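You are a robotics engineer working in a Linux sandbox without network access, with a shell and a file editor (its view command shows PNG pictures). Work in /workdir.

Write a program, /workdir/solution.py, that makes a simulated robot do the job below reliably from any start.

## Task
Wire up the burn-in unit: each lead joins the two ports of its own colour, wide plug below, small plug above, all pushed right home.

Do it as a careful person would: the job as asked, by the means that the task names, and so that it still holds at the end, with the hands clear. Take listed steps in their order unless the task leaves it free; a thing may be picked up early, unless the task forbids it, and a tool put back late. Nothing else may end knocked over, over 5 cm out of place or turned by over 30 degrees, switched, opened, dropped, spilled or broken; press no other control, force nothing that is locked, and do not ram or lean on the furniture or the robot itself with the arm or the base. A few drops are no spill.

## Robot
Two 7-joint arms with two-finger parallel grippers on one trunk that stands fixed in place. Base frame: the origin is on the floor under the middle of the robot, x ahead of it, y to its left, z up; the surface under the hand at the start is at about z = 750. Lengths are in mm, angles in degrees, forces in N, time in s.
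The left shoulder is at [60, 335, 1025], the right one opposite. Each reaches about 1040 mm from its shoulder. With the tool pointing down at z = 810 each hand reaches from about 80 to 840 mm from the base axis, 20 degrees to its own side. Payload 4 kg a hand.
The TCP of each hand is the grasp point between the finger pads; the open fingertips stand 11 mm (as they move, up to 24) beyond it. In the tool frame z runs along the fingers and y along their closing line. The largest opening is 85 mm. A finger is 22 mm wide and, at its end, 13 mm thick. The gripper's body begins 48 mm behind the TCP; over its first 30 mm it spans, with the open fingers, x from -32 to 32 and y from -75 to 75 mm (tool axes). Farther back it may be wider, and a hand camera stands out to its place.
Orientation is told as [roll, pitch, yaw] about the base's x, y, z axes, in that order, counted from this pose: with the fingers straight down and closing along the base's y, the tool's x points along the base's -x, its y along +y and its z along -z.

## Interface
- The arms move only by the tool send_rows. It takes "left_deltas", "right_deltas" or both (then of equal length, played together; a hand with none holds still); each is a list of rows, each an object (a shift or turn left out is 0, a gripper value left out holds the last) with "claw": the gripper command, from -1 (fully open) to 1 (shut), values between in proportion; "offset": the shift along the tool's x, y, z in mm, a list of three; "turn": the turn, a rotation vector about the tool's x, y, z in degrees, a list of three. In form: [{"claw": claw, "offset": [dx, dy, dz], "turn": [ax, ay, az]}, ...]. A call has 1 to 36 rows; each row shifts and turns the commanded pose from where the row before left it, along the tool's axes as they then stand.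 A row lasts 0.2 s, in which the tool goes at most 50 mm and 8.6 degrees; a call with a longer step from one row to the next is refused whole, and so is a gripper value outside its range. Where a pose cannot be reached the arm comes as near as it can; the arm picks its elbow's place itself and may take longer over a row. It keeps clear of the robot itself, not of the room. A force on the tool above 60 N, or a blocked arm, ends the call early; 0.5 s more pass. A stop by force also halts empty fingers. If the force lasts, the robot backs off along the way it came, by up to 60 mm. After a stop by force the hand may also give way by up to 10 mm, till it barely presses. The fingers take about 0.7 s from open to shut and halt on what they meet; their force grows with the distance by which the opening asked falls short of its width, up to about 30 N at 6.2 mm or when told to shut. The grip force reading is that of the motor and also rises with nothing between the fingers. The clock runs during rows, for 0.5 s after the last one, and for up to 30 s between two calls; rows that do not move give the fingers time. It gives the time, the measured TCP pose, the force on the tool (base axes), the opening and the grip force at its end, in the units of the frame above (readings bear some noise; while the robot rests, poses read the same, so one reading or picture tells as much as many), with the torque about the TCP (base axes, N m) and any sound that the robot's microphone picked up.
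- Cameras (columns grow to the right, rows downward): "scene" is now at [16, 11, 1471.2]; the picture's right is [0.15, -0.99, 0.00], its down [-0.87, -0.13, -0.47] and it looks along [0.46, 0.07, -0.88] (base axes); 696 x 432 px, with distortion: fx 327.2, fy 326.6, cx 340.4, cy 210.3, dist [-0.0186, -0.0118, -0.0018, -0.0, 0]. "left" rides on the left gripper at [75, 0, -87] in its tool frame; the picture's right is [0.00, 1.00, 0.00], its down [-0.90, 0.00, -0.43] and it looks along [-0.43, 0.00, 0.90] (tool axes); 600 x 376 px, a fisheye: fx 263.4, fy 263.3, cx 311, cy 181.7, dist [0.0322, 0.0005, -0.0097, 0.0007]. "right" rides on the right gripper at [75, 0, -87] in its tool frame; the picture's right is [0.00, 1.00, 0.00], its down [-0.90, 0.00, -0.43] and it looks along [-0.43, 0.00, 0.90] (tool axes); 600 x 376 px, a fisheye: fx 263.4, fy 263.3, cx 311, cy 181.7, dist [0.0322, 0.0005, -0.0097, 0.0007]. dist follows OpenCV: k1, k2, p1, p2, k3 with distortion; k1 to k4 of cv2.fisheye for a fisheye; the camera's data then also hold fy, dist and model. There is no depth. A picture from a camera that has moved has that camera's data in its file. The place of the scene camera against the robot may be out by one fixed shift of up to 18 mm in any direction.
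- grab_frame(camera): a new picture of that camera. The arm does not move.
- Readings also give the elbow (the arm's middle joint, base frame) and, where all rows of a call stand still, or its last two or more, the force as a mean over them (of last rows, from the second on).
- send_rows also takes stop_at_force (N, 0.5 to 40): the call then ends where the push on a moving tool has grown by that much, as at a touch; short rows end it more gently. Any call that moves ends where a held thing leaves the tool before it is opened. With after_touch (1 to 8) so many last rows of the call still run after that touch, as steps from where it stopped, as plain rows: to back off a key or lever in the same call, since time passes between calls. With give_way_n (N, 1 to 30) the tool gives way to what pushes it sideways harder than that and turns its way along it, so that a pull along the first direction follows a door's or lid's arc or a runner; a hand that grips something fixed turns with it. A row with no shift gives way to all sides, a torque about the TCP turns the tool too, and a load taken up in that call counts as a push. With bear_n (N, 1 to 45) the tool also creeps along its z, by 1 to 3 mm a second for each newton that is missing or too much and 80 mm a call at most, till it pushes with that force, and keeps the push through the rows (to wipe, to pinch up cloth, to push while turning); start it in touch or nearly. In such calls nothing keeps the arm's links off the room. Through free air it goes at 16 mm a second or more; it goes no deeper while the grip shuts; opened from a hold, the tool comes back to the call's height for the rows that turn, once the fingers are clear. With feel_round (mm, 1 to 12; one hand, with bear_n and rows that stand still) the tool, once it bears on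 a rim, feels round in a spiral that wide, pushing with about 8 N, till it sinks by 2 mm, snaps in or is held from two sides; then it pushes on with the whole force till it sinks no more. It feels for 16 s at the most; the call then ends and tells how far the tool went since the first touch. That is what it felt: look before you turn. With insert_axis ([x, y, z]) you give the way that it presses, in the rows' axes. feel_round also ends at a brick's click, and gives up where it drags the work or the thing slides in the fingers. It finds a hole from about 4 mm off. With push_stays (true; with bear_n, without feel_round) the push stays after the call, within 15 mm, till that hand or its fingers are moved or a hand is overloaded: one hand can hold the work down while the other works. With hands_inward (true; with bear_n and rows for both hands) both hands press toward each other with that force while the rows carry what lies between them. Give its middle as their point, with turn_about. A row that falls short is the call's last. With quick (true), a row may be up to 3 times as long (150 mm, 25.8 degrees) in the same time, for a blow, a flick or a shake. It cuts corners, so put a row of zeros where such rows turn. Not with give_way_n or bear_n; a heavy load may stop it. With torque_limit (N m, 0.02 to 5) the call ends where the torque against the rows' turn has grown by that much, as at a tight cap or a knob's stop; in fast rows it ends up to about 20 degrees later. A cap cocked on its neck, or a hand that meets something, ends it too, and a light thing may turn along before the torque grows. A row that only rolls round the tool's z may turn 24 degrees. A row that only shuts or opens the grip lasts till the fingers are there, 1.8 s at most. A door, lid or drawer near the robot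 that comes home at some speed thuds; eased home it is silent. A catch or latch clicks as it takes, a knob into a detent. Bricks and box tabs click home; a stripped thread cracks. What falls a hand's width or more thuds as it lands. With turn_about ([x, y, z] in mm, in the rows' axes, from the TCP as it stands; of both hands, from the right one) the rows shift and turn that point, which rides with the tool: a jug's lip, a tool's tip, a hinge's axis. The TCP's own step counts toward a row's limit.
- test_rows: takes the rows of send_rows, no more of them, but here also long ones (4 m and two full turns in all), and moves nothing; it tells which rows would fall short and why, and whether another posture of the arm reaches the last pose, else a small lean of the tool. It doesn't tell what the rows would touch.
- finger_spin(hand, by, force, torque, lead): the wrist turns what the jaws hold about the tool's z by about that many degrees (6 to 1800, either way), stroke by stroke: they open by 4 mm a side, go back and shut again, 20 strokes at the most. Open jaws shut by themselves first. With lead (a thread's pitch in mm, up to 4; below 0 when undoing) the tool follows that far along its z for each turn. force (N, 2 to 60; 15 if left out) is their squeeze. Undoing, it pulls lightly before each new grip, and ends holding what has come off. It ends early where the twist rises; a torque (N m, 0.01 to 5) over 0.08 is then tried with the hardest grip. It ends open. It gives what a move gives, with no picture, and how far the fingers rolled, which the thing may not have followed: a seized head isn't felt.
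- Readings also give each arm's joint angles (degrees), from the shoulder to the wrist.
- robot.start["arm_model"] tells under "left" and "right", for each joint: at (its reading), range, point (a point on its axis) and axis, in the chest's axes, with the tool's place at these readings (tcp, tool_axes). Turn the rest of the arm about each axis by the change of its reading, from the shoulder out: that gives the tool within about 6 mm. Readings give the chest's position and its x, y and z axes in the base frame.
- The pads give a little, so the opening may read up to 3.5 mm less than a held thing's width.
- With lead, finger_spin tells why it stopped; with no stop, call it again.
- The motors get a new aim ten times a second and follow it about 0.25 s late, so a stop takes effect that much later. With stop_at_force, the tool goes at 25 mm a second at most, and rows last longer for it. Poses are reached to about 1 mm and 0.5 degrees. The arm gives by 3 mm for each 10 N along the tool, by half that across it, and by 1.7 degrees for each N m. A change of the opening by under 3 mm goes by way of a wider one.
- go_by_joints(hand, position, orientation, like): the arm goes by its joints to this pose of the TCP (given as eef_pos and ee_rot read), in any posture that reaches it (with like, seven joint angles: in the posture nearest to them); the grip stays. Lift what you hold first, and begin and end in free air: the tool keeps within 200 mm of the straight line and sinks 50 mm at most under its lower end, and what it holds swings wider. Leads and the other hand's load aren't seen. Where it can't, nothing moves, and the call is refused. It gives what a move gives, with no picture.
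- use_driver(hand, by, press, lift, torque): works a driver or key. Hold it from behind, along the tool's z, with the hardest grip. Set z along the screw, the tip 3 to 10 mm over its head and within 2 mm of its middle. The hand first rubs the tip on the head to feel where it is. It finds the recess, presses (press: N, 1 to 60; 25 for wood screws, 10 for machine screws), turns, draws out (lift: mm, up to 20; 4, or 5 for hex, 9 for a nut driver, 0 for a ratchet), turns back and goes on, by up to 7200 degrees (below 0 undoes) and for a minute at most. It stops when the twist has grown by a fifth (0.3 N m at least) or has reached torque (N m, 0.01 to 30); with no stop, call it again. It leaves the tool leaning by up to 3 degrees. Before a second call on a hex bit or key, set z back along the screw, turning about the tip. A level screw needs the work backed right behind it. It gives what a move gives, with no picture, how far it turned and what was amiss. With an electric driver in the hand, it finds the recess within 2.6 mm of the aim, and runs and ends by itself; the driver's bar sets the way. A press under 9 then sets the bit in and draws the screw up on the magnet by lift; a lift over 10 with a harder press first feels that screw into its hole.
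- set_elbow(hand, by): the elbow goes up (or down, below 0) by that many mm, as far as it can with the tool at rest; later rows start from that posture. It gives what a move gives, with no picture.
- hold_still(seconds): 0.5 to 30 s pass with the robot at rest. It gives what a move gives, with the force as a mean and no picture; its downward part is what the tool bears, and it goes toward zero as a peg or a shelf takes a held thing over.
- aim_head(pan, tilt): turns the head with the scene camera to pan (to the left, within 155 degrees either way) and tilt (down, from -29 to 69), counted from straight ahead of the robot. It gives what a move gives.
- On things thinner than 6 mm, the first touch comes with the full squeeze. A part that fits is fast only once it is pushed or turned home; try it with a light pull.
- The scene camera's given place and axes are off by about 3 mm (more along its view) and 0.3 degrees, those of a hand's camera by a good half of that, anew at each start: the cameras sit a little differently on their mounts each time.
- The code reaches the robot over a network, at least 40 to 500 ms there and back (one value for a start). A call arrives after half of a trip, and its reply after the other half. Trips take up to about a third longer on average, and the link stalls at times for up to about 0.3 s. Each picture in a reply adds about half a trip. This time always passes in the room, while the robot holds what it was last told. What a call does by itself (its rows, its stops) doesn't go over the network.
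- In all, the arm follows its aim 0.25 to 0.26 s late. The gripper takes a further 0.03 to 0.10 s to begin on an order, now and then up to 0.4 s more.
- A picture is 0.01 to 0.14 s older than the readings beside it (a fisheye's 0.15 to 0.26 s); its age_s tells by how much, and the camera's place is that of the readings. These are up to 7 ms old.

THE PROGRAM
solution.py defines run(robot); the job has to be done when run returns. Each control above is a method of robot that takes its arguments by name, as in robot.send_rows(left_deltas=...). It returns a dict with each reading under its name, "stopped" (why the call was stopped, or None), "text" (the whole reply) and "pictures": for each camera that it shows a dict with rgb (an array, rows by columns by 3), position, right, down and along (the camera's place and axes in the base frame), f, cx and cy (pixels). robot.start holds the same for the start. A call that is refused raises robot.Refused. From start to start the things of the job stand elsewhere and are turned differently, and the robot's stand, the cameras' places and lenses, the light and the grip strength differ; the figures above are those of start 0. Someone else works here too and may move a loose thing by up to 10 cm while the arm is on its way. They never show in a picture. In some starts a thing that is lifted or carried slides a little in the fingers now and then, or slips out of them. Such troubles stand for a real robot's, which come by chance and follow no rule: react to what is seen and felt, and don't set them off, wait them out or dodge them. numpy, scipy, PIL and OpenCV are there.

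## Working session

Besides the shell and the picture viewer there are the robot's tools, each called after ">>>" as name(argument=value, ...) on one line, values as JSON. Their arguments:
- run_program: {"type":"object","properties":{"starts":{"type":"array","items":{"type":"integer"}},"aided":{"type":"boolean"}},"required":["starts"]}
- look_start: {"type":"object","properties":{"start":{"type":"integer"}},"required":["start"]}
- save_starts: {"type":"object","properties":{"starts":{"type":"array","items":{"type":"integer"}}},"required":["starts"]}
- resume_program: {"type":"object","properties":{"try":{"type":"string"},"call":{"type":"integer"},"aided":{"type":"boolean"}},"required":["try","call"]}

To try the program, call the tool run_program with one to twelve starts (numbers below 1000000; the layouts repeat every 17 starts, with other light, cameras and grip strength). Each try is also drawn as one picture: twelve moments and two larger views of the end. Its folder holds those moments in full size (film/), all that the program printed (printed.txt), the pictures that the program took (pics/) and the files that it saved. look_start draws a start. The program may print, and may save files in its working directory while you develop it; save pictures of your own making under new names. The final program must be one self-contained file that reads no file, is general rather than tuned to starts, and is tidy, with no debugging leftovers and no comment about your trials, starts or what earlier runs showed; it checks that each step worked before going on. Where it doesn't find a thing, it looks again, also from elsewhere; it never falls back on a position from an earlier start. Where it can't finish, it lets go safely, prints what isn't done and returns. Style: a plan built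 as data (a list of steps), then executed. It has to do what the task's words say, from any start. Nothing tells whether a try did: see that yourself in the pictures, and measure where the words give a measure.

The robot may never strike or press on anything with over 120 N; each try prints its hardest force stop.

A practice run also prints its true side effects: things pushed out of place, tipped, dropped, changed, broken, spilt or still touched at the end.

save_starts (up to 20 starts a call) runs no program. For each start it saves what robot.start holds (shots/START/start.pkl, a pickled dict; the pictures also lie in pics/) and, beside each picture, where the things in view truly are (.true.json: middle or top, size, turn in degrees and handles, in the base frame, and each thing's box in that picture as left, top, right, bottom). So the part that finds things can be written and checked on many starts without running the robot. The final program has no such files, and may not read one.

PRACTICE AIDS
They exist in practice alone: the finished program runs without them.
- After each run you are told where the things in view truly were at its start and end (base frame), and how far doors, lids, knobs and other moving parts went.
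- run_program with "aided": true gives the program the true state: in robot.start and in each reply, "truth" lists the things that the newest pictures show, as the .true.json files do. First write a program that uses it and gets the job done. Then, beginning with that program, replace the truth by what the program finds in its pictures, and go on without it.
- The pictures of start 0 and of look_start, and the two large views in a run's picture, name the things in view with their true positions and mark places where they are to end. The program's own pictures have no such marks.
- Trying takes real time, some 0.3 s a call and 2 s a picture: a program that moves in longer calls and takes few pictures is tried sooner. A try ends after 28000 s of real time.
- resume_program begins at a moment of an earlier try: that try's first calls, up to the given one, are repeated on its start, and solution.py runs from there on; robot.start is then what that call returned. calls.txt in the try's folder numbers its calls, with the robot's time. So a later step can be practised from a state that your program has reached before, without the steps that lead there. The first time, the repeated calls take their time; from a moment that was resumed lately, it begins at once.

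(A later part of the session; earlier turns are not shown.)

```bash
cd /workdir; cat dev/p4_grip.py dev/p3_floor.py dev/p9_debug.py dev/x9c.py dev/x9.py
```

```text
# ---------------------------------------------------------------- the grips

FINGER_LENGTH, FINGER_THICKNESS, TIP_BEYOND_TCP = 22.0, 13.0, 24.0
HAND_POINTS = np.concatenate([  # fingers, knuckles, body and camera, in the tool frame
    grid(xs, ys, zs).reshape(-1, 3) for xs, ys, zs in (
        ([-11, 0, 11], [-26, -13, 13, 26], [24, 10, -5]), ([-16, 0, 16], [-50, -30, 30, 50], [-20, -35]),
        ([-32, 0, 32], [-68, -35, 0, 35, 68], [-48, -65]), ([55, 80, 100], [-25, 0, 25], [-68, -90]))])


@dataclass
class Grip:
    """The fingers come down at the landing, slide along the lead to the position and shut there."""
    landing: np.ndarray
    position: np.ndarray
    axes: np.ndarray
    opening: float
    behind: float  # how far along the lead it is behind the plug's middle
    forward: float  # the heading of what it holds, towards that plug's tip
    cost: float
    for_plugging: bool = False

    def facing(self, forward):
        """The upright tool that gives what it holds this heading."""
        return tool_pose(tool_yaw(self.axes) + forward - self.forward)

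    def leaning(self, angle):
        """The same grip with the tool leaning along the lead, and a corner of the fingertips doing the work."""
        axes = self.axes @ turn(0.0, angle)
        corner = np.array([-np.sign(angle) * FINGER_LENGTH / 2, 0.0, TIP_BEYOND_TCP])
        position = self.position + self.axes @ (corner * [0.3, 0.0, 1.0]) - axes @ corner
        return Grip(position, position, axes, self.opening, self.behind, self.forward, self.cost + 0.5)


@dataclass
class Hold:
    """A plug in the fingers, with the pose that the hand had when they shut."""
    plug: Plug
    grip: Grip
    position: np.ndarray
    axes: np.ndarray

    @property
    def tip(self):
        """The plug's tip in the tool frame; the fingers have centred it."""
        reach = BODY[self.plug.kind][0] / 2 + SHELL[self.plug.kind][0]
        return (self.plug.point([reach, 0.0, 0.0]) - self.position) @ self.axes * [1.0, 0.0, 1.0]

    @property
    def lean(self):
        """The pitch of the tool that makes the plug level."""
        forward = self.plug.axes[:, 0] @ self.axes
        return -float(np.degrees(np.arctan2(forward[2], -forward[0])))

    def pose(self, tip, yaw, roll=0.0):
        """The hand's pose that brings the plug's tip to this point, level and with this heading."""
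        axes = turn(yaw, 0.0, roll) @ tool_pose(0.0, self.lean)
        return tip - axes @ self.tip, axes

    def edgewise(self, opening):
        """Whether fingers at this opening hold the plug by its flat faces."""
        return abs(opening - BODY[self.plug.kind][2]) < 1.5

    def across(self, opening):
        """Whether fingers at this opening hold the plug across its width, straight or aslant."""
        _, width, height = BODY[self.plug.kind]
        return width - 1.2 < opening < np.hypot(width, height) + 0.8

    def rolls(self, opening):
        """The rolls of the hand that may set the plug straight, the likeliest first: aslant, it is wider."""
        _, width, height = BODY[self.plug.kind]
        if opening < width + 0.9:
            return [0.0]
        slant = np.degrees(np.arctan(height / width) - np.arccos(min(opening / np.hypot(width, height), 1.0)))
        back = -1.0 if self.plug.roll > 0.0 else 1.0
        return [back * slant, -back * slant, 0.0 if slant < 15.0 else back * (slant + 12.0)]


def near_cable(points, cable):
    return np.linalg.norm(points[:, None, :2] - cable[:, :2], axis=2).min(1) < 4.6


def plan_grips(chart, others, middle, frame, size, behind, slides):
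    """The ways to shut the fingers on a thing of this width and height, priced by what else they would meet."""
    width, height = size
    thin = height <= CABLE
    near = others & (np.linalg.norm((chart.points - middle)[:, :2], axis=1) < 75.0)
    u, v, level = ((chart.points[near] - middle) @ frame + [0.0, 0.0, height / 2]).T
    v = np.abs(v)
    bulky = chart.bulky[near] & (level > -2.0) & (level < 22.0)
    lying = ~bulky & (level > -3.0) & (level < 5.0)
    raised = ~bulky & (level >= 5.0)
    dip = FINGER_LENGTH / 2 * abs(frame[2, 0])

    def area(things, start, end, inner, outer):
        along = np.abs(u - (start + end) / 2) < abs(end - start) / 2 + FINGER_LENGTH / 2 + 1.0
        return (things & along & (v >= inner) & (v <= outer)).sum() * CELL ** 2 / 100.0

    grips = []
    for opening in width + np.array([7.0, 13.0, 22.0]):
        inner, outer = opening / 2 - 1.0, opening / 2 + FINGER_THICKNESS + 1.0
        for slide in slides:
            under = area(lying, slide, slide, 0.0 if thin else width / 2, outer)
            cost = (0.012 * abs(opening - width - (13.0 if thin else 7.0))
                    + (3.0 * under if thin else 0.3 * min(under, 1.0))
                    + 0.5 * area(raised, slide, slide, inner, outer)
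                    + 0.15 * area(raised & (level > 40.0), slide, slide, outer, 50.0)
                    + 6.0 * area(bulky, slide, slide, width / 2 + 1.0, outer)
                    + 2.0 * area(raised & (level < 45.0), slide, slide, 0.0, inner))
            if slide:
                cost += (0.25 + 0.008 * abs(slide) + 0.1 * area(lying | raised, slide, 0.0, width / 2, outer)
                         + 0.6 * area(bulky, slide, 0.0, width / 2 + 1.0, outer))
            tips = middle + (-6.0 if thin else 1.0 - height / 2) * frame[:, 2]
            floor = 0.4 if thin else CABLE + 0.5 if under > 0.08 else 1.0
            if tips[2] < TABLE_Z + dip + max(floor, 6.5):
                tips[2] = TABLE_Z + dip + floor
            position = tips + TIP_BEYOND_TCP * frame[:, 2]
            landing = position + slide * frame[:, 0] if slide else position
            grips += [Grip(landing, position, frame @ tool_pose(yaw), opening, behind,
                           heading(frame[:, 0]), cost) for yaw in (0.0, 180.0)]
    return grips


def body_grips(chart, plug, cable):
    """Grips on the plug's body. To plug it in, the camera is behind and the fingers take its rear;
    if it stands on edge they take its front, and leave the rear to the other hand."""
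    length, width, height = BODY[plug.kind]
    size = (height, width) if plug.on_edge else (width, height)
    pitch = float(np.clip(plug.pitch, -35.0, 35.0)) if abs(plug.pitch) > 7.0 else 0.0
    u, v, h = ((chart.points - plug.centre) @ turn(plug.yaw, plug.pitch)).T
    own = chart.colours == NAMES.index(plug.colour)
    grey = (chart.colours >= NAMES.index("white")) & ((h < size[1] / 2 + 2.0) | chart.bulky)
    on_plug = (np.abs(v) < size[0] / 2 + 3.0) & (u > -length / 2 - RELIEF_LENGTH) & (u < length / 2 + 12.0)
    on_cable = (np.abs(v) < size[0] / 2 + 2.5) & near_cable(chart.points, cable[:14])
    others = ~((on_plug | on_cable) & (own | grey))
    slides = [0.0] if pitch else np.arange(-42.0, 42.1, 6.0)
    leans = {pitch, min(pitch, max(pitch - 16.0, 0.0))}
    grips = []
    for (behind, price), lean in product(((4.0, 0.0), (9.0, 0.25), (13.0, 0.6), (-8.0, 0.0), (-14.0, 0.2)), leans):
        middle, frame = plug.centre - behind * turn(plug.yaw, pitch)[:, 0], turn(plug.yaw, lean)
        for grip in plan_grips(chart, others, middle, frame, size, behind, slides):
            grip.for_plugging = grip.axes[:, 0] @ frame[:, 0] < 0 and (behind < -10.0 if plug.on_edge else behind > 0.0)
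            grip.cost += price + 0.2 * (lean != pitch)
            grips.append(grip)
    return grips


def cable_grips(chart, plug, cable):
    """Grips on the plug's cable, all along it."""
    grips = []
    for k in range(4, len(cable) - 3, 2):
        others = ~near_cable(chart.points, cable[max(k - 7, 0):k + 8])
        frame = turn(heading(cable[k - 3] - cable[k + 3]))
        behind = BODY[plug.kind][0] / 2 + k * STRIDE
        grips += plan_grips(chart, others, cable[k - 2:k + 3].mean(0), frame, (CABLE, CABLE), behind, [0.0])
    return grips


def is_clear(grip, unit, seated):
    """Whether the hand keeps off the unit, the plugs that sit in it and what lies beyond the leads' area."""
    points = unit.local(np.concatenate([point + HAND_POINTS @ grip.axes.T for point in (grip.landing, grip.position)]))
    x, y, z = points.T
    if ((y < AREA_Y[0]) & (z < 40.0)).any():
        return False
    if any(((x > front - 3) & (z < top + 4) & (np.abs(y) < UNIT_HALF_WIDTH + 5)).any() for front, top in UNIT_TIERS):
        return False
    offsets = [points - unit.local(unit.port(*key)) + [17.0, 0.0, 0.0] for key in seated]
    return not any(((np.abs(offset[:, :2]) < [20.0, 13.0]).all(1) & (offset[:, 2] < 11.0)).any() for offset in offsets)


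# ---------------------------------------------------------------- free room

@dataclass
class Lay:
    """Where the far plug of a lead is to rest, and the heading along which the lead runs from there."""
    spot: np.ndarray
    heading: float
    cost: float

    def point(self, along, height, left=0.0):
        return at_height(self.spot + turn(self.heading) @ [along, left, 0.0], height)


def whole_mat(bare):
    """The cells of 2 mm that belong to the mat, with what lies on it."""
    return cv2.morphologyEx(bare.astype(np.uint8), cv2.MORPH_CLOSE, np.ones((23, 23))) > 0


class Floor:
    """What covers the bench, cell by cell in the unit's frame."""
    STEP = 2.0
    CORNER = np.array([-330.0, AREA_Y[0]])

    def __init__(self, views, unit):
        self.unit = unit
        self.cells = grid(np.arange(self.CORNER[0], 120.0, self.STEP), np.arange(*AREA_Y, self.STEP), [2.0])[:, :, 0]
        points = unit.point(self.cells)
        self.bare = np.zeros(points.shape[:2], bool)
        self.leads = np.zeros((len(NAMES), *points.shape[:2]), bool)
        nearest = np.full(points.shape[:2], np.inf)
        for view in views:
            distance = np.linalg.norm(points - view.centre, axis=2)
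            better = (distance < nearest) & (view.sample(view.open_sight, points) > 0.9)
            nearest[better] = distance[better]
            self.bare[better] = view.sample(view.classes == BARE, points[better]) > 0.5
            for index, name in enumerate(NAMES):
                shown = (view.classes == index) | (view.strands[index] > (0.5 if name == "black" else 0.3))
                self.leads[index, better] = view.sample(shown, points[better]) > 0.5
        self.mat = whole_mat(self.bare)
        self.mat &= (self.cells[..., 0] < -5.0) | (np.abs(self.cells[..., 1]) > UNIT_HALF_WIDTH + 15.0)
        self.leads &= self.mat

    def room(self, colour, points):
        """How far each point of the unit's frame is from the mat's edge and from all but the lead of this colour."""
        own = cv2.dilate(self.leads[NAMES.index(colour)].astype(np.uint8), np.ones((9, 9))) > 0
        taken = (~self.bare | self.leads.any(0)) & ~own
        _, labels, stats, _ = cv2.connectedComponentsWithStats(taken.astype(np.uint8))
        free = self.mat & ~(taken & (stats[labels, cv2.CC_STAT_AREA] > 8))
        distances = self.STEP * cv2.distanceTransform(np.pad(free, 1).astype(np.uint8), cv2.DIST_L2, 3)
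        return map_coordinates(distances, np.moveaxis((points - self.CORNER) / self.STEP + 1.0, -1, 0), order=1)

    def lays(self, colour, anchor=None, taut=False):
        """All ways to lay a lead out, as spots, headings and costs: all flat, or up to its plug in a port."""
        spots = grid(np.arange(-240.0, -70.0, 15.0), np.arange(-375.0, 360.0, 15.0), np.arange(-110.0, 111.0, 10.0))
        spots, headings = spots.reshape(-1, 3)[:, :2], spots.reshape(-1, 3)[:, 2]
        ways = np.stack([np.cos(np.radians(headings)), np.sin(np.radians(headings))], 1)
        along = np.array([-70.0, -40.0, -10.0, 20.0, 55.0, 100.0, 150.0, 200.0, 260.0, 320.0, 370.0])
        wanted = np.array([30.0, 35.0, 50.0, 45.0, 30.0, 20.0, 15.0, 15.0, 15.0, 25.0, 35.0])
        prices = np.array([0.4, 0.7, 1.5, 1.0, 0.4, 0.2, 0.1, 0.1, 0.1, 0.3, 0.8])
        points = spots[:, None] + along[:, None] * ways[:, None]
        lacking = (1.0 - self.room(colour, points) / wanted).clip(0) * prices
        x, y = points[:, -1 if anchor is None else -2].T
        fits = (x < (-65.0 if anchor is None else -30.0)) & (y > AREA_Y[0] + 40.0) & (y < AREA_Y[1] - 30.0)
        fits &= (points[:, 0, 0] > -268.0) | taut
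        if anchor is None:
            costs = lacking.sum(1)
        else:
            onward = self.unit.local(anchor)[:2] - spots
            distances = np.linalg.norm(onward, axis=1)
            bends = np.degrees(np.arccos(((onward * ways).sum(1) / distances).clip(-1, 1)))
            costs = lacking[:, :-3].sum(1) + ((distances - 290.0) / 130.0) ** 2 + (bends / 110.0) ** 2
            fits = (np.abs(distances - 315.0) < 10.0) & (bends < 6.0) if taut else fits & (distances < 310.0)
        return (self.unit.point(np.pad(spots, ((0, 0), (0, 1))))[fits], headings[fits] + self.unit.yaw, costs[fits])


# ---- development logging (not part of the final program)
import time as _time, pickle as _pickle
_S = dict(clock=0.0, calls=0, n=0)
_M = None
def _f(v): return "(" + ",".join("%.1f" % x for x in np.ravel(v)) + ")"
def _i(v): return "(" + ",".join("%.0f" % x for x in np.ravel(v)) + ")"
def _log(*a):
    with open("log.txt", "a") as f: print("[%d %.0fs]" % (_S["calls"], _S["clock"]), *a, file=f)
def _wrap(cls, name, after):
    inner = getattr(cls, name)
    def outer(*a, **k):
        r = inner(*a, **k); after(r, *a, **k); return r
    setattr(cls, name, outer)
def _noted(r, self, reply, target=None):
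    _S["clock"] = reply["clock"]; _S["reply"] = reply
    h = [l for l in reply["text"].splitlines() if l.startswith("heard")]
    _M.write("%d %.0f %s %s ypr %s miss %s F %s w %.1f %s %s\n" % (_S["calls"], _S["clock"], self.name[0], _f(self.position), _f(reply[self.name + "_ee_rot"][::-1]), _f(self.position - target[0]) if target else "-", _f(self.force), self.width, (reply["stopped"] or "")[:60], " ".join(h))); _M.flush()
    st = reply["stopped"] or ""
    if (h and h != ["heard: snap"]) or (st and (np.linalg.norm(self.force) > 32 or "grown" not in st and not h)): _log("    !", self.name[0], h, st[st.find(":") + 1:][:60].replace("the force on the tool changed by as much as was asked; the", ""), _i(_S["job"].unit.local(self.position)) if "job" in _S else "", _i(self.force))
_wrap(Hand, "note", _noted)
def _pl(job, p): return "%s %s %s y%.0f p%.0f r%.0f" % (p.colour[:3], p.kind[0], _i(job.unit.local(p.centre)), p.yaw, p.pitch, p.roll) + (" sc%.2f" % p.score if p.score < 0.65 else "")
_wrap(Job, "survey_unit", lambda r, j: (_S.update(job=j), _log("unit", r, _f(j.unit.origin), "%.2f" % j.unit.yaw, "".join(c[0] for k in BODY for c in sorted(NAMES, key=lambda c: j.unit.slots.get((c, k), 0))))))
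_wrap(Job, "order_leads", lambda r, j: _log("order", r, "row", j.row))
def _looked(r, j, hand, place, offsets):
    if len(offsets) < 3:
        for k, v in enumerate(r): _pickle.dump((v.picture, hand.fix, j.unit.origin, j.unit.yaw), open("%s%04d_%d.pkl" % ("ck" if len(offsets) == 2 else "sv", _S["calls"], k), "wb")); v.file = _S["calls"]
_wrap(Job, "look", _looked)
def _surveyed(r, j):
    t = " ".join(str(v.file) for v in r)
    if t != _S.get("t"): open("surveys.txt", "a").write("%.0f %s\n" % (_S["clock"], t))
    _S["t"] = t
_wrap(Job, "survey", _surveyed)
def _examined(r, j, hand, guess, offsets):
    _S["n"] += 1
    _pickle.dump(dict(views=[(v.picture, hand.fix) for v in r[0]], colour=guess.colour, point=guess.centre, unit=(j.unit.origin, j.unit.yaw, j.unit.slots), seated=set(j.seated), plugs=[vars(p) for p in r[1]]), open("ex%02d.pkl" % _S["n"], "wb"))
    if not r[1]: _log("ex%d" % _S["n"], guess.colour, _i(j.unit.local(guess.centre)), "nothing")
_wrap(Job, "examine", _examined)
def _found(r, j, c, k=None):
    if r: r.plug.ex = _S["n"]
    else: _log("NOT FOUND", c, k)
_wrap(Job, "find_plug", _found)
def _tag(name):
    def tagged(r, *a):
        for m in r: m.what = name
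    return tagged
for _n, _t in (("drag_moves", "drag"), ("lifting_moves", "LIFT"), ("stretching_moves", "STRETCH")): _wrap(Job, _n, _tag(_t))
def _mv(j, p, m):
    g = m.grip; w = getattr(m, "what", "plug"); w = "lay" if w == "LIFT" and m.ending == "plug in" else "HANDOVER" if m.ending == "hand across" else w
    t = "%s %s b%.0f" % (m.hand.name[0], w, g.behind)
    sl = (g.landing - g.position) @ turn(p.yaw)[:, 0]
    t += (" sl%.0f" % sl if abs(sl) > 1 else "") + (" z%.0f" % (g.position[2] - 774) if g.position[2] > 776 else "") + " c%.1f" % g.cost
    if m.spot is not None and w != "drag": t += " >%s h%.0f C%.1f" % (_i(j.unit.local(m.spot)[:2]), wrap(tool_yaw(m.route[-1][1]) - tool_yaw(g.axes) + g.forward), m.cost)
    return t
_wrap(Job, "choose", lambda r, j, p, ms, most=None: r is None and _log("ex%d" % _S["n"], _pl(j, p), "NO MOVE", len(ms), most or ""))
def _picked(r, j, p, m):
    _log("ex%d" % getattr(p, "ex", 0), _pl(j, p), "|", _mv(j, p, m), "ok" if r else "FAIL", "w%.1f" % _S.get("w", -1)); _S.pop("w", 0)
_wrap(Job, "take_hold", _picked)
_wrap(Job, "carry", lambda r, j, h, *p, **k: r or _log("    SNAG", _i(j.unit.local(h.position)), _i(h.force), "w%.1f" % h.width))
_wrap(Job, "unplug", lambda r, j, c, k: _log("    UNPLUG", c, k, r, "back in" if (c, k) in j.seated else "left out", "w%.1f" % _S.get("w", -1)))
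_wrap(Hand, "set_opening", lambda r, h, o: o == 0 and _S.update(w=h.width))
def _sent(r, h, rows, target=None, **o):
    if "feel_round" in o or o.get("stop_at_force") == PUSH and "snap" not in h.sounds:
        _log("    push" if "stop_at_force" in o else "    FEEL", _f(h.position - (target[0] - 34 * np.array([1, 0, 0]))) if target else _f(h.position), h.sounds, "w %.1f" % h.width, _i(h.force), "" if h.stopped else "unstopped")
_wrap(Hand, "send", _sent)
_wrap(Job, "push_home", lambda r, j, h, p, roll: (r and not roll) or _log("    PUSH", "ok" if r else "FAILED", "roll %.0f w %.1f" % (roll, h.width)))
_wrap(Job, "press_again", lambda r, j, h, p, o: _log("    PRESS AGAIN", p.colour, p.kind, o))
_seat = measure_seat
def measure_seat(views, home):
    r = _seat(views, home); _S.setdefault("seats", []).append("%s-%s%s" % (home.colour[:3], home.kind[0], _f(r)))
    if len(_S["seats"]) == 4: _log("seats", *_S.pop("seats"))
    return r
_move = Hand.move
def _filmed(self, *poses, **k):
    """A head picture at the top of a lift."""
    high = [i for i, p in enumerate(poses) if p[0][2] > TABLE_Z + 380]
    if FILM and len(high) == 2 and len(poses) > high[1] + 1:
        if not _move(self, *poses[:high[1] + 1], **k): return False
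        cv2.imwrite("hang%04d.png" % _S["calls"], self.robot.grab_frame(camera="scene")["pictures"]["scene"]["rgb"][..., ::-1])
        poses = poses[high[1] + 1:]
    return _move(self, *poses, **k)
Hand.move = _filmed
FILM = False
_run = run
class _Counting:
    def __init__(self, robot): self._r = robot
    def __getattr__(self, n):
        v = getattr(self._r, n)
        if n in ("start", "Refused"): return v
        def call(**k):
            _S["calls"] += 1
            if _S["clock"] > LIMIT: raise _Enough
            return v(**k)
        return call
def run(robot):
    global _M; _M = open('moves.txt', 'w')
    try: _run(_Counting(robot))
    except _Enough: print("time limit; seated", len(_S["job"].seated))
class _Enough(Exception): pass
LIMIT = 4200

CASES = {400.8: ('022_start60', 223, [590.1873656166863, -59.086342596521526, 750.0], 0.1656742065586227, {('white', 'wide'): 0, ('red', 'wide'): 1, ('black', 'wide'): 2, ('yellow', 'wide'): 3, ('orange', 'wide'): 4, ('blue', 'wide'): 5, ('purple', 'wide'): 6, ('green', 'wide'): 7, ('red', 'small'): 0, ('yellow', 'small'): 1, ('white', 'small'): 2, ('black', 'small'): 3, ('blue', 'small'): 4, ('green', 'small'): 5, ('orange', 'small'): 6, ('purple', 'small'): 7}, [(0.5549, 0.8879, -0.2938, -0.087, -0.0799, -0.0632), (-1.1846, -0.2419, -2.9839, -0.0858, 0.1858, -0.2489)]), 435.8: ('022_start68', 240, [489.8233488198308, 89.45402691387189, 750.0], -0.15896852593874788, {('white', 'wide'): 0, ('red', 'wide'): 1, ('black', 'wide'): 2, ('yellow', 'wide'): 3, ('orange', 'wide'): 4, ('blue', 'wide'): 5, ('purple', 'wide'): 6, ('green', 'wide'): 7, ('red', 'small'): 0, ('yellow', 'small'): 1, ('white', 'small'): 2, ('black', 'small'): 3, ('blue', 'small'): 4, ('green', 'small'): 5, ('orange', 'small'): 6, ('purple', 'small'):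 7}, [(1.0347, 0.1478, -0.2638, -0.0497, -0.1959, 0.3791), (1.1042, -1.1144, 2.599, -0.0042, -0.1679, 0.0698)]), 387.7: ('022_start64', 193, [539.800416902497, 40.63953638531736, 750.0], 0.04491549418518609, {('white', 'wide'): 0, ('red', 'wide'): 1, ('black', 'wide'): 2, ('yellow', 'wide'): 3, ('orange', 'wide'): 4, ('blue', 'wide'): 5, ('purple', 'wide'): 6, ('green', 'wide'): 7, ('red', 'small'): 0, ('yellow', 'small'): 1, ('white', 'small'): 2, ('black', 'small'): 3, ('blue', 'small'): 4, ('green', 'small'): 5, ('orange', 'small'): 6, ('purple', 'small'): 7}, [(2.3899, 0.2584, -2.5796, 0.0026, -0.0574, -0.2309), (1.1668, -1.6051, -1.8089, 0.096, 0.0235, 0.0199)]), 1516.2: ('022_start75', 779, [489.88154928963314, 40.62136358262521, 750.0], 0.15356933519902718, {('white', 'wide'): 0, ('red', 'wide'): 1, ('black', 'wide'): 2, ('yellow', 'wide'): 3, ('orange', 'wide'): 4, ('blue', 'wide'): 5, ('purple', 'wide'): 6, ('green', 'wide'): 7, ('red', 'small'): 0, ('yellow', 'small'): 1, ('white', 'small'): 2, ('black', 'small'): 3, ('blue', 'small'): 4, ('green', 'small'): 5, ('orange', 'small'): 6, ('purple', 'small'): 7}, [(1.2716, 0.3132, 3.5375, -0.0119, -0.0894, -0.1596), (-0.6503, 1.5815, 1.3133, 0.0324, -0.1396, -0.0428)]), 423.7: ('023_start73', 193, [540.0536025969255, 39.46462667020176, 750.0], -0.11473597540320474, {('white', 'wide'): 0, ('red', 'wide'): 1, ('black', 'wide'): 2, ('yellow', 'wide'): 3, ('orange', 'wide'): 4, ('blue', 'wide'): 5, ('purple', 'wide'): 6, ('green', 'wide'): 7, ('red', 'small'): 0, ('yellow', 'small'): 1, ('white', 'small'): 2, ('black', 'small'): 3, ('blue', 'small'): 4, ('green', 'small'): 5, ('orange', 'small'): 6, ('purple', 'small'): 7}, [(0.6771, 1.1887, -0.2276, -0.1539, -0.1795, 0.1062), (-0.5085, 1.0322, -0.2017, -0.049, -0.1123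, 0.2072)]), 460.0: ('023_start60', 198, [590.2945704047038, -59.13261673185567, 750.0], 0.21532481605640735, {('white', 'wide'): 0, ('red', 'wide'): 1, ('black', 'wide'): 2, ('yellow', 'wide'): 3, ('orange', 'wide'): 4, ('blue', 'wide'): 5, ('purple', 'wide'): 6, ('green', 'wide'): 7, ('red', 'small'): 0, ('yellow', 'small'): 1, ('white', 'small'): 2, ('black', 'small'): 3, ('blue', 'small'): 4, ('green', 'small'): 5, ('orange', 'small'): 6, ('purple', 'small'): 7}, [(0.6976, 0.911, -0.1973, -0.0775, -0.0905, -0.0937), (-0.9902, 0.6164, -3.3145, 0.0395, 0.1197, -0.3031)]), 907.7: ('022_start72', 436, [640.1370986401139, -60.73239797428967, 750.0], -0.1836260015469937, {('white', 'wide'): 0, ('red', 'wide'): 1, ('black', 'wide'): 2, ('yellow', 'wide'): 3, ('orange', 'wide'): 4, ('blue', 'wide'): 5, ('purple', 'wide'): 6, ('green', 'wide'): 7, ('red', 'small'): 0, ('yellow', 'small'): 1, ('white', 'small'): 2, ('black', 'small'): 3, ('blue', 'small'): 4, ('green', 'small'): 5, ('orange', 'small'): 6, ('purple', 'small'): 7}, [(1.2298, -0.6103, 1.9416, -0.0982, -0.2067, -0.0319), (1.8091, 0.4083, 1.8723, 0.0415, -0.0071, 0.095)]), 938.1: ('022_start65', 473, [489.87984023345643, -110.21771184331978, 750.0], -0.21955774846604126, {('white', 'wide'): 0, ('red', 'wide'): 1, ('black', 'wide'): 2, ('yellow', 'wide'): 3, ('orange', 'wide'): 4, ('blue', 'wide'): 5, ('purple', 'wide'): 6, ('green', 'wide'): 7, ('red', 'small'): 0, ('yellow', 'small'): 1, ('white', 'small'): 2, ('black', 'small'): 3, ('blue', 'small'): 4, ('green', 'small'): 5, ('orange', 'small'): 6, ('purple', 'small'): 7}, [(1.241, 2.0401, -1.5333, -0.2664, -0.099, -0.0232), (2.2737, 1.7064, 2.3157, -0.0525, -0.0696, 0.0776)]), 1141.8: ('022_start65', 579, [489.87984023345643, -110.21771184331978, 750.0], -0.21955774846604126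, {('white', 'wide'): 0, ('red', 'wide'): 1, ('black', 'wide'): 2, ('yellow', 'wide'): 3, ('orange', 'wide'): 4, ('blue', 'wide'): 5, ('purple', 'wide'): 6, ('green', 'wide'): 7, ('red', 'small'): 0, ('yellow', 'small'): 1, ('white', 'small'): 2, ('black', 'small'): 3, ('blue', 'small'): 4, ('green', 'small'): 5, ('orange', 'small'): 6, ('purple', 'small'): 7}, [(1.241, 2.0401, -1.5333, -0.2664, -0.099, -0.0232), (2.2737, 1.7064, 2.3157, -0.0525, -0.0696, 0.0776)]), 1694.9: ('022_start75', 876, [489.88154928963314, 40.62136358262521, 750.0], 0.15356933519902718, {('white', 'wide'): 0, ('red', 'wide'): 1, ('black', 'wide'): 2, ('yellow', 'wide'): 3, ('orange', 'wide'): 4, ('blue', 'wide'): 5, ('purple', 'wide'): 6, ('green', 'wide'): 7, ('red', 'small'): 0, ('yellow', 'small'): 1, ('white', 'small'): 2, ('black', 'small'): 3, ('blue', 'small'): 4, ('green', 'small'): 5, ('orange', 'small'): 6, ('purple', 'small'): 7}, [(1.2716, 0.3132, 3.5375, -0.0119, -0.0894, -0.1596), (-0.6503, 1.5815, 1.3133, 0.0324, -0.1396, -0.0428)])}

# ---- aided experiment: recovery from a resumed moment
def _truths(job):
    T = job.robot.grab_frame(camera="scene").get("truth") or []
    if isinstance(T, dict): T = [t for v in T.values() if isinstance(v, list) for t in v]
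    return {t["name"]: t for t in T if isinstance(t, dict) and "name" in t}
def _tell(job, tag):
    t = _truths(job).get(_S["watch"])
    _log("      T", tag, t and "%s t%.0f z%.0f-%.0f" % (_i(job.unit.local(np.array(t["centre"]))[:2]), t.get("tilt", -1), t["foot_top_z"][0] - 750, t["foot_top_z"][1] - 750))
_wrap(Job, "follow", lambda r, j, *a: _tell(j, "end"))
def _run(robot):
    global LIMIT
    now = robot.start["clock"]; LIMIT = now + 450
    run, call, origin, yaw, slots, fixes = CASES[min(CASES, key=lambda t: abs(t - now))]
    job = _S["job"] = Job(robot)
    job.unit = Unit(np.array(origin), yaw, slots)
    for hand, fix in zip(job.hands, fixes): hand.fix = np.array(fix)
    job.whereabouts = {c: 0.0 for c in NAMES}; job.row = list(NAMES)
    for hand in job.hands: hand.park()
    robot.aim_head(pan=0, tilt=58)
    T = _truths(job)
    for name, t in T.items():
        if name.endswith("plug") and abs(t["centre"][2] - 750 - PORT_XZ[name.split()[1]][1]) < 2: job.seated.add(tuple(name.split()[:2]))
    todo = [c for c in NAMES if job.loose(c) == ["small"] and T.get(c + " small plug", {}).get("foot_top_z", [0, 0])[1] > 760.5]
    _log(run, call, job.seated, todo)
    for c in todo[:1]:
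        _S["watch"] = c + " small plug"; _tell(job, "start")
        job.whereabouts[c] = job.unit.local(np.array(T[_S["watch"]]["centre"]))[1]
        job.connect(c)
    print(run, call, sorted(job.seated))
```

```bash
cd /workdir; cat dev/p3_plug.py dev/p3_cable.py dev/p2_cal.py; cat dev/lg.sh
```

```text
# ---------------------------------------------------------------- the plugs

@dataclass
class Plug:
    """A plug's body: its middle, and axes with x towards the tip and y across its width."""
    colour: str
    kind: str
    centre: np.ndarray
    axes: np.ndarray
    score: float = 0.0

    @property
    def yaw(self):
        return heading(self.axes[:, 0])

    @property
    def pitch(self):
        return -float(np.degrees(np.arcsin(self.axes[2, 0])))

    @property
    def roll(self):
        return float(np.degrees(np.arctan2(self.axes[2, 1], self.axes[2, 2])) + 90.0) % 180.0 - 90.0

    @property
    def on_edge(self):
        return abs(self.roll) > 45.0

    @property
    def key(self):
        return self.colour, self.kind

    def point(self, local):
        return self.centre + np.asarray(local, float) @ self.axes.T


def plug_template(length, width, shell):
    """Points of a plug seen from above: where its colour must show, must not, and where metal is."""
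    half = length / 2
    body = grid(np.linspace(1.5 - half, half - 1.5, 7), np.linspace(1.3 - width / 2, width / 2 - 1.3, 4))
    tail = grid(-half - np.array([2.0, 4.0, 6.0, 8.0, 10.0, 13.0]), [0.0])
    sides = grid(np.linspace(1.5 - half, half - 1.5, 6), [-width / 2 - 1.7, width / 2 + 1.7])
    ends = np.concatenate([grid([-half - 3, -half - 7], [-5.5, 5.5]).reshape(-1, 2),
                           grid([half + shell + 3, half + shell + 6], [-1.5, 1.5]).reshape(-1, 2)])
    metal = grid([half + 2.5, half + shell - 2], [-2.0, 0.0, 2.0])
    ahead = grid(half + shell + np.array([6.0, 10.0, 14.0]), [-3.0, 0.0, 3.0])
    behind = grid(-half - np.array([6.0, 12.0, 18.0]), [-4.0, 4.0])
    return [part.reshape(-1, 2) for part in (body, tail, sides, ends, metal, ahead, behind)]


def spot_plugs(views, colour, area, allowed, heights):
    """Rough poses of whatever looks like a plug of this colour at the area's allowed points, best first."""
    index = NAMES.index(colour)
    own = [np.where(v.open_sight, np.where(v.classes == index, 1.0, 0.35 * (v.classes != BARE)), np.nan) for v in views]
    grey = [np.where(v.open_sight, (v.classes >= NAMES.index("white")) & (v.classes != BARE), np.nan) for v in views]

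    def evidence(images, points):
        values = np.array([v.sample(image, points, np.nan) for v, image in zip(views, images)])
        known = np.isfinite(values)
        mean = np.where(known, values, 0.0).sum(0) / np.maximum(known.sum(0), 1)
        return 0.5 * (mean + np.minimum(mean, np.where(known, values, 1.0).min(0)))

    disc = cv2.getStructuringElement(cv2.MORPH_ELLIPSE, (5, 5)).astype(np.float32)
    layers = np.array([cv2.filter2D(evidence(own, area + h * UP), -1, disc / disc.sum()) for h in heights])
    layers = np.array([cv2.GaussianBlur(layer, (0, 0), 1.5) - 0.0008 * h for layer, h in zip(layers, heights)])
    blobs = layers.max(0) * allowed
    peaks = np.argwhere((blobs == maximum_filter(blobs, 7)) & (blobs > 0.48))
    peaks = sorted(map(tuple, peaks), key=lambda at: -blobs[at])[:12]

    yaws = np.arange(-180.0, 180.0, 7.5)
    spins = np.array([turn(yaw)[:2, :2] for yaw in yaws])
    shifts = grid(np.arange(-7, 7.1, 2), np.arange(-3, 3.1, 1.0)).reshape(-1, 2)
    patch = grid(np.arange(-45.0, 45.1, 0.5), np.arange(-45.0, 45.1, 0.5), [0.0])[:, :, 0]
    found = []
    for at in peaks:
        seed = area[at] + heights[layers[(slice(None), *at)].argmax()] * UP
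        colours, metals = evidence(own, seed + patch), evidence(grey, seed + patch)
        for kind, roll in (("wide", 0), ("small", 0), ("wide", 90), ("small", 90)):
            parts = plug_template(BODY[kind][0], BODY[kind][2 if roll else 1], SHELL[kind][0])
            means = []
            for part, image in zip(parts, (colours, colours, colours, colours, metals, colours, colours)):
                xy = np.einsum("yij,spj->yspi", spins, shifts[:, None] + part)
                i, j = np.moveaxis(np.rint(2 * xy + 90).astype(int), -1, 0)
                means.append(image[i, j].mean(-1))
            score = 1.3 * means[0] + 0.45 * means[1] - 0.8 * means[2] - 0.6 * means[3] + 0.25 * means[4] - 1.0
            score -= 2.0 * (np.maximum(means[5], means[6] - 0.1) - 0.6).clip(0)  # a strip of tape goes on where a plug ends
            y, s = np.unravel_index(score.argmax(), score.shape)
            centre = seed + np.append(spins[y] @ shifts[s], 0.0)
            found.append(Plug(colour, kind, centre, turn(yaws[y], 0.0, roll), score.max() - 0.12 * bool(roll)))
    return sorted((plug for plug in found if plug.score > 0.2), key=lambda plug: -plug.score)


BOX_CORNERS = grid([-0.5, 0.5], [-0.5, 0.5], [-0.5, 0.5]).reshape(8, 3)
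BOX_FACES = np.array([[0, 1, 3, 2], [4, 6, 7, 5], [0, 4, 5, 1], [2, 3, 7, 6], [0, 2, 6, 4], [1, 5, 7, 3]])


def quad_cover(quads, pixels, blur):
    """How much of each pixel each quadrangle covers; those that face away cover nothing."""
    edges = np.roll(quads, -1, 1) - quads
    normals = edges[..., ::-1] * [1.0, -1.0] / (np.linalg.norm(edges, axis=2, keepdims=True) + 1e-9)
    inside = expit((normals @ pixels.T - (normals * quads).sum(-1, keepdims=True)) / blur)
    return (inside[:, 0] + inside[:, 2] - 1).clip(0) * (inside[:, 1] + inside[:, 3] - 1).clip(0)


def plug_outline(plug, view, swell=0.0):
    """The faces of body, shell and strain relief that the view shows, as pixel quadrangles."""
    body, shell = BODY[plug.kind] + swell, SHELL[plug.kind]
    eye = (view.centre - plug.centre) @ plug.axes
    facing = BOX_FACES[[0, 2, 4] + (eye > 0)]
    across = np.cross(eye, [1.0, 0.0, 0.0])
    across /= np.linalg.norm(across)
    root, end = np.array([-body[0] / 2, 0, 0]), np.array([-body[0] / 2 - RELIEF_LENGTH, 0, 0])
    relief = [root + 2.6 * across, end + 2.0 * across, end - 2.0 * across, root - 2.6 * across]
    quads = np.concatenate([(BOX_CORNERS * body)[facing],
                            (BOX_CORNERS * shell + [(body[0] + shell[0]) / 2, 0, 0])[facing], [relief]])
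    return view.project(plug.point(quads))


def fit_plug(guesses, views, free=(True,) * 6):
    """Fit each guess to the views' pixels; the best fit, scored by the share of pixels it explains."""
    index = NAMES.index(guesses[0].colour)
    along_mat = np.outer(MAT, MAT) / (MAT @ MAT)
    whiten = np.eye(3) - 0.55 * along_mat
    crops = []
    for view in views:
        region = np.zeros(view.classes.shape, np.uint8)
        for guess in guesses:
            cv2.fillConvexPoly(region, cv2.convexHull(plug_outline(guess, view).reshape(-1, 2).astype(np.int32)), 1)
        region = (cv2.dilate(region, np.ones((7, 7))) > 0) & view.open_sight
        foreign = cv2.morphologyEx(((view.classes < NAMES.index("white")) & (view.classes != index)).astype(np.uint8),
                                   cv2.MORPH_OPEN, np.ones((2, 2)))
        region &= cv2.dilate(foreign, np.ones((3, 3))) == 0
        own = region & (view.classes == index)
        if own.sum() > 30:
            behind = region & (view.classes == BARE)
            behind = behind if behind.sum() > 30 else region & ~own
            crops.append((view, np.argwhere(region)[:, ::-1].astype(float), view.balanced[region] @ whiten,
                          np.median(view.balanced[own], 0) @ whiten, np.median(view.balanced[behind], 0) @ whiten))
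    if not crops:
        return None
    metal = np.full(3, 120.0) @ whiten

    def errors(plug, x):
        out = []
        for (view, pixels, seen, own, behind), shift in zip(crops, x[9:].reshape(-1, 2)):
            cover = quad_cover(plug_outline(plug, view, x[6:9] - 0.4) + shift, pixels, 0.42)
            body = cover[:3].sum(0).clip(0, 1)
            relief = cover[6] * (1 - cover[1:3].sum(0).clip(0, 1))
            shell = cover[3:6].sum(0).clip(0, 1) * (1 - body)
            cover[0] *= 1 - relief
            bare = (1 - cover[:3].sum(0) - relief - shell).clip(0)
            shares = np.stack([*cover[:3], relief, shell, bare])
            tints = np.array([own, own, own, own, metal, behind])
            normal = (shares @ shares.T) * (tints @ tints.T)
            ridge = 3.0 * np.diag((tints * tints).sum(1))
            shades = np.linalg.solve(normal + ridge, ((shares @ seen) * tints).sum(1) + ridge.diagonal() * 0.85)
            shades = shades.clip([0.3, 0.3, 0.3, 0.6, 0.3, 0.6], [1.4, 1.4, 1.4, 1.4, 2.2, 1.4])
            miss = (seen - shares.T @ (shades[:, None] * tints)) / (0.22 * np.linalg.norm(own - behind) + 4.0)
            size = (miss * miss).sum(1, keepdims=True)
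            out.append(miss / np.sqrt(1 + size))
        return np.concatenate(out)

    def moved(guess, x):
        x = x[:6] * free
        return Plug(guess.colour, guess.kind, guess.centre + guess.axes @ x[:3],
                    guess.axes @ Rotation.from_rotvec(x[3:], degrees=True).as_matrix())

    fits = []
    spread = np.array([4.0, 4.0, 4.0, 4.0, 3.0, 10.0, 0.4, 0.4, 0.4] + [0.25] * 2 * len(crops))
    for guess in guesses:
        x = least_squares(lambda x: np.append(errors(moved(guess, x), x), 0.5 * x / spread),
                          np.zeros(len(spread)), x_scale=spread, method="lm", max_nfev=12 * len(spread), ftol=1e-3).x
        plug = moved(guess, x)
        plug.score = 1.0 - (errors(plug, x) ** 2).sum(1).mean()
        fits.append(plug)
    return max(fits, key=lambda plug: plug.score)


def lay_flat(plug):
    """Take a plug that is all but flat on the table as lying flat on it."""
    rest = TABLE_Z + BODY[plug.kind][2] / 2
    if plug.centre[2] < rest + 1.8 and abs(plug.pitch) < 7.0 and abs(plug.roll) < 15.0:
        return Plug(plug.colour, plug.kind, np.append(plug.centre[:2], rest), turn(plug.yaw), plug.score)
    return plug


def measure_seat(views, home):
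    """How far a plug's rear stands out from its place when right home; infinite if the port is empty."""
    step = 0.25
    length, width, height = BODY[home.kind]
    outs, sides = np.arange(-3.0, 9.1, step), np.arange(-6.0, 6.1, step)
    shifts = grid(-outs, sides, [0.0])
    corner = np.array([[-length / 2, y, 0.0] for y in np.linspace(3.5, width / 2 - 1.0, 3)])
    flank = np.array([[x - length / 2, width / 2, 0.0] for x in (1.5, 3.0, 4.5, 6.0)])
    tint = np.array(COLOURS[home.colour]) / np.linalg.norm(COLOURS[home.colour])
    strengths = []
    for view in views:
        eye = (view.centre - home.centre) @ home.axes
        likeness = view.balanced @ tint / (np.linalg.norm(view.balanced, axis=2) + 1.0)
        edges = []
        for points, outward in ((corner, [-1, 0, 0]), (flank, [0, 1, 0])):
            for mirror in ([1, 1, 1], [1, -1, 1]):
                edge, normal = points * mirror, np.multiply(outward, mirror)
                edge = shifts + edge + height / 2 * UP * np.sign((edge[0] - eye) @ normal)
                inside, outside = (home.point(edge + gap * normal) for gap in (-0.9, 0.9))
                contrast = np.linalg.norm(view.sample(view.balanced, inside) - view.sample(view.balanced, outside), axis=-1)
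                edges.append((contrast * (view.sample(likeness, inside) > 0.95)).mean(-1))
        strengths.append(edges)
    edges = np.max(strengths, 0)
    score = np.sqrt(edges).sum(0)
    i, j = np.unravel_index(score.argmax(), score.shape)
    return outs[i] if np.sort(edges[:, i, j])[1] > 15.0 else np.inf


# ---------------------------------------------------------------- the cables

CELL, STRIDE = 1.5, 4.0


class Chart:
    """What lies around a place: the last view gives the colours, the others give the heights."""

    def __init__(self, views, unit, middle, half):
        self.eye = views[-1].centre
        steps = np.arange(-half, half, CELL)
        self.corner = np.array([middle[0] - half, middle[1] - half, TABLE_Z])
        plane = [middle[0], middle[1], TABLE_Z] + grid(steps, steps, [0.0])[:, :, 0]
        self.shares = np.array([views[-1].sample(strand, plane) for strand in views[-1].strands])
        self.shares[NAMES.index("black")] = (1.25 * self.shares[NAMES.index("black")] - 0.25).clip(0)
        self.heights = self.match_heights(views, plane)

        marked = self.shares.sum(0) > 0.4
        covered = views[-1].sample((views[-1].classes != BARE) & views[-1].open_sight, plane) > 0.5
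        big = cv2.morphologyEx(covered.astype(np.uint8), cv2.MORPH_OPEN, np.ones((15, 15))) > 0
        thick = cv2.morphologyEx(marked.astype(np.uint8), cv2.MORPH_OPEN, np.ones((5, 5))) > 0
        points = self.lifted(plane, np.where(big, 8.0, self.heights))
        x, y, z = np.moveaxis(unit.local(points), -1, 0)
        keep = (marked | big) & ~(thick & (z < 2.5)) & ((x < -6.0) | (np.abs(y) > UNIT_HALF_WIDTH + 20.0))
        self.points = points[keep]
        self.colours = np.where(big, OTHER, self.shares.argmax(0))[keep]
        self.bulky = (thick | big)[keep]

    def lifted(self, points, heights):
        """Points of the table, moved up their lines of sight to these heights."""
        return points + (self.eye - points) * (np.asarray(heights) / (self.eye[2] - TABLE_Z))[..., None]

    def match_heights(self, views, plane):
        levels = np.concatenate([np.arange(0.0, 12.0, 2.0), np.arange(12.0, 100.0, 3.5)])
        wanted = views[-1].sample(views[-1].ink, plane)
        size = np.abs(wanted).sum(-1)
        costs = []
        for level in levels:
            points, cost = self.lifted(plane, level), np.zeros_like(size)
            for view in views[:-1]:
                seen = view.sample(np.where(view.open_sight[..., None], view.ink, np.nan), points, np.nan)
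                miss = np.minimum(np.abs(seen - wanted).sum(-1), size)
                cost += np.where(np.isnan(miss), 0.6 * size, miss)
            costs.append(cv2.GaussianBlur(cost + size * (0.002 * abs(level - 2.0)), (0, 0), 1.8))
        return levels[np.argmin(costs, 0)]

    def at(self, image, points):
        cells = np.moveaxis((points - self.corner)[..., :2] / CELL, -1, 0)
        return map_coordinates(image, cells, order=1)

    def trace(self, plug, length):
        """The plug's cable, as points STRIDE apart from the back of its body, as far as it can be followed."""
        own = cv2.GaussianBlur(self.shares[NAMES.index(plug.colour)], (0, 0), 0.6)
        evidence = np.maximum(np.tanh(2.5 * own), 0.45 * np.tanh(2.5 * self.shares.sum(0)))
        root, tail = (self.eye + (point - self.eye) * (self.eye[2] - TABLE_Z) / (self.eye[2] - point[2])
                      for point in plug.point([[-BODY[plug.kind][0] / 2 - back, 0.0, 0.0] for back in (0.0, 10.0)]))
        bends = np.radians([-28.0, -17.0, -8.0, 0.0, 8.0, 17.0, 28.0])
        paths, angles, scores = root[None, None], np.radians([heading(tail - root)]), np.zeros(1)
        for _ in range(int(length / STRIDE)):
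            angles = (angles[:, None] + bends).ravel()
            steps = STRIDE * np.stack([np.cos(angles), np.sin(angles), 0 * angles], 1)
            ends = np.repeat(paths[:, -1], len(bends), 0) + steps
            scores = ((scores[:, None] - 2.0 * bends ** 2).ravel()
                      + 0.5 * (self.at(evidence, ends) + self.at(evidence, ends - steps / 2)))
            order = np.argsort(-scores)
            states = np.rint(np.column_stack([ends[order, :2] / 1.5, angles[order] / 0.2]))
            best = order[np.sort(np.unique(states, axis=0, return_index=True)[1])[:300]]
            paths = np.concatenate([paths[best // len(bends)], ends[best, None]], 1)
            angles, scores = angles[best], scores[best]
        found = self.at(own, paths[0]) > 0.2
        found[:3] = True
        steps = np.flatnonzero(found)
        last = steps[np.argmax(np.append(np.diff(steps), 99) > 9)]
        heights = np.interp(np.arange(last + 1), steps, self.at(self.heights, paths[0][steps]))
        return self.lifted(paths[0][:last + 1], median_filter(heights, 5, mode="nearest").clip(CABLE / 2))


def measure_unit(albums, unit):
    """Fit the unit's place and each camera's seat on its mount to the labels; one album to a camera."""

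    def unpack(x):
        return Unit(unit.origin + [x[0], x[1], 0.0], unit.yaw + x[2]), x[3:].reshape(-1, 6)

    def errors(x):
        moved, fixes = unpack(x)
        return np.concatenate([View(picture, fixes[k]).project(moved.point(ports)) - pixels
                               for k, picture, ports, pixels in sightings]).ravel()

    spread = np.array([20.0, 20.0, 3.0] + [2.0, 2.0, 4.0, 0.2, 0.2, 0.2] * len(albums))
    x = np.zeros(len(spread))
    for reach in (12.0, 5.0, 3.0):
        moved, fixes = unpack(x)
        sightings = []
        for k, album in enumerate(albums):
            for picture in album:
                found = [(port, find_label(View(picture, fixes[k]), moved, port, reach)) for port in PORTS]
                found = [pair for pair in found if pair[1] is not None]
                if found:
                    sightings.append((k, picture, *map(np.array, zip(*found))))
            if sum(len(ports) for camera, _, ports, _ in sightings if camera == k) < 12:
                return None
        for scale in (reach / 2, 0.7):
            x = least_squares(lambda x: np.concatenate([errors(x), 0.5 * x / spread]), x,
                              loss="cauchy", f_scale=scale).x
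    if (np.hypot(*errors(x).reshape(-1, 2).T) < 1.5).mean() < 0.7:
        return None
    return unpack(x)


def read_port_colours(views, unit):
    """Which port of each row has which colour, from each label's shade against the face beside it."""
    slots = {}
    spots = grid([0.0], [-16.0, -12.0, 12.0, 16.0], [-8.0, 0.0, 8.0]).reshape(-1, 3)
    face = grid([0.0], [-25.0, -27.0], [-8.0, 0.0, 8.0]).reshape(-1, 3)
    wanted = np.log(np.array(list(COLOURS.values())) / 155.0)
    for kind, ports in zip(PORT_XZ, PORTS.reshape(2, 8, 3)):
        cost = np.zeros((8, 8))
        for i, port in enumerate(ports):
            label, beside = unit.point(port + spots), unit.point(port + face)
            shades = [np.median(view.sample(view.rgb, label), 0) / (np.median(view.sample(view.rgb, beside), 0) + 1)
                      for view in views if np.linalg.norm(view.centre - label[0]) < 320.0
                      and view.sample(view.open_sight, np.concatenate([label, beside])).min() > 0.9]
            if shades:
                cost[i] = np.linalg.norm(np.log(np.median(shades, 0) + 0.1) - wanted, axis=1)
        for i, j in zip(*linear_sum_assignment(cost)):
            slots[NAMES[j], kind] = int(i)
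    return slots
#!/bin/bash
grep -v "unit True\|order" /workdir/runs/$1/log.txt | sed 's/^\[[0-9]* \([0-9]*\)s\]/\1/; s/ p-\?0 r0//' | grep -v "drag b.* ok"
```

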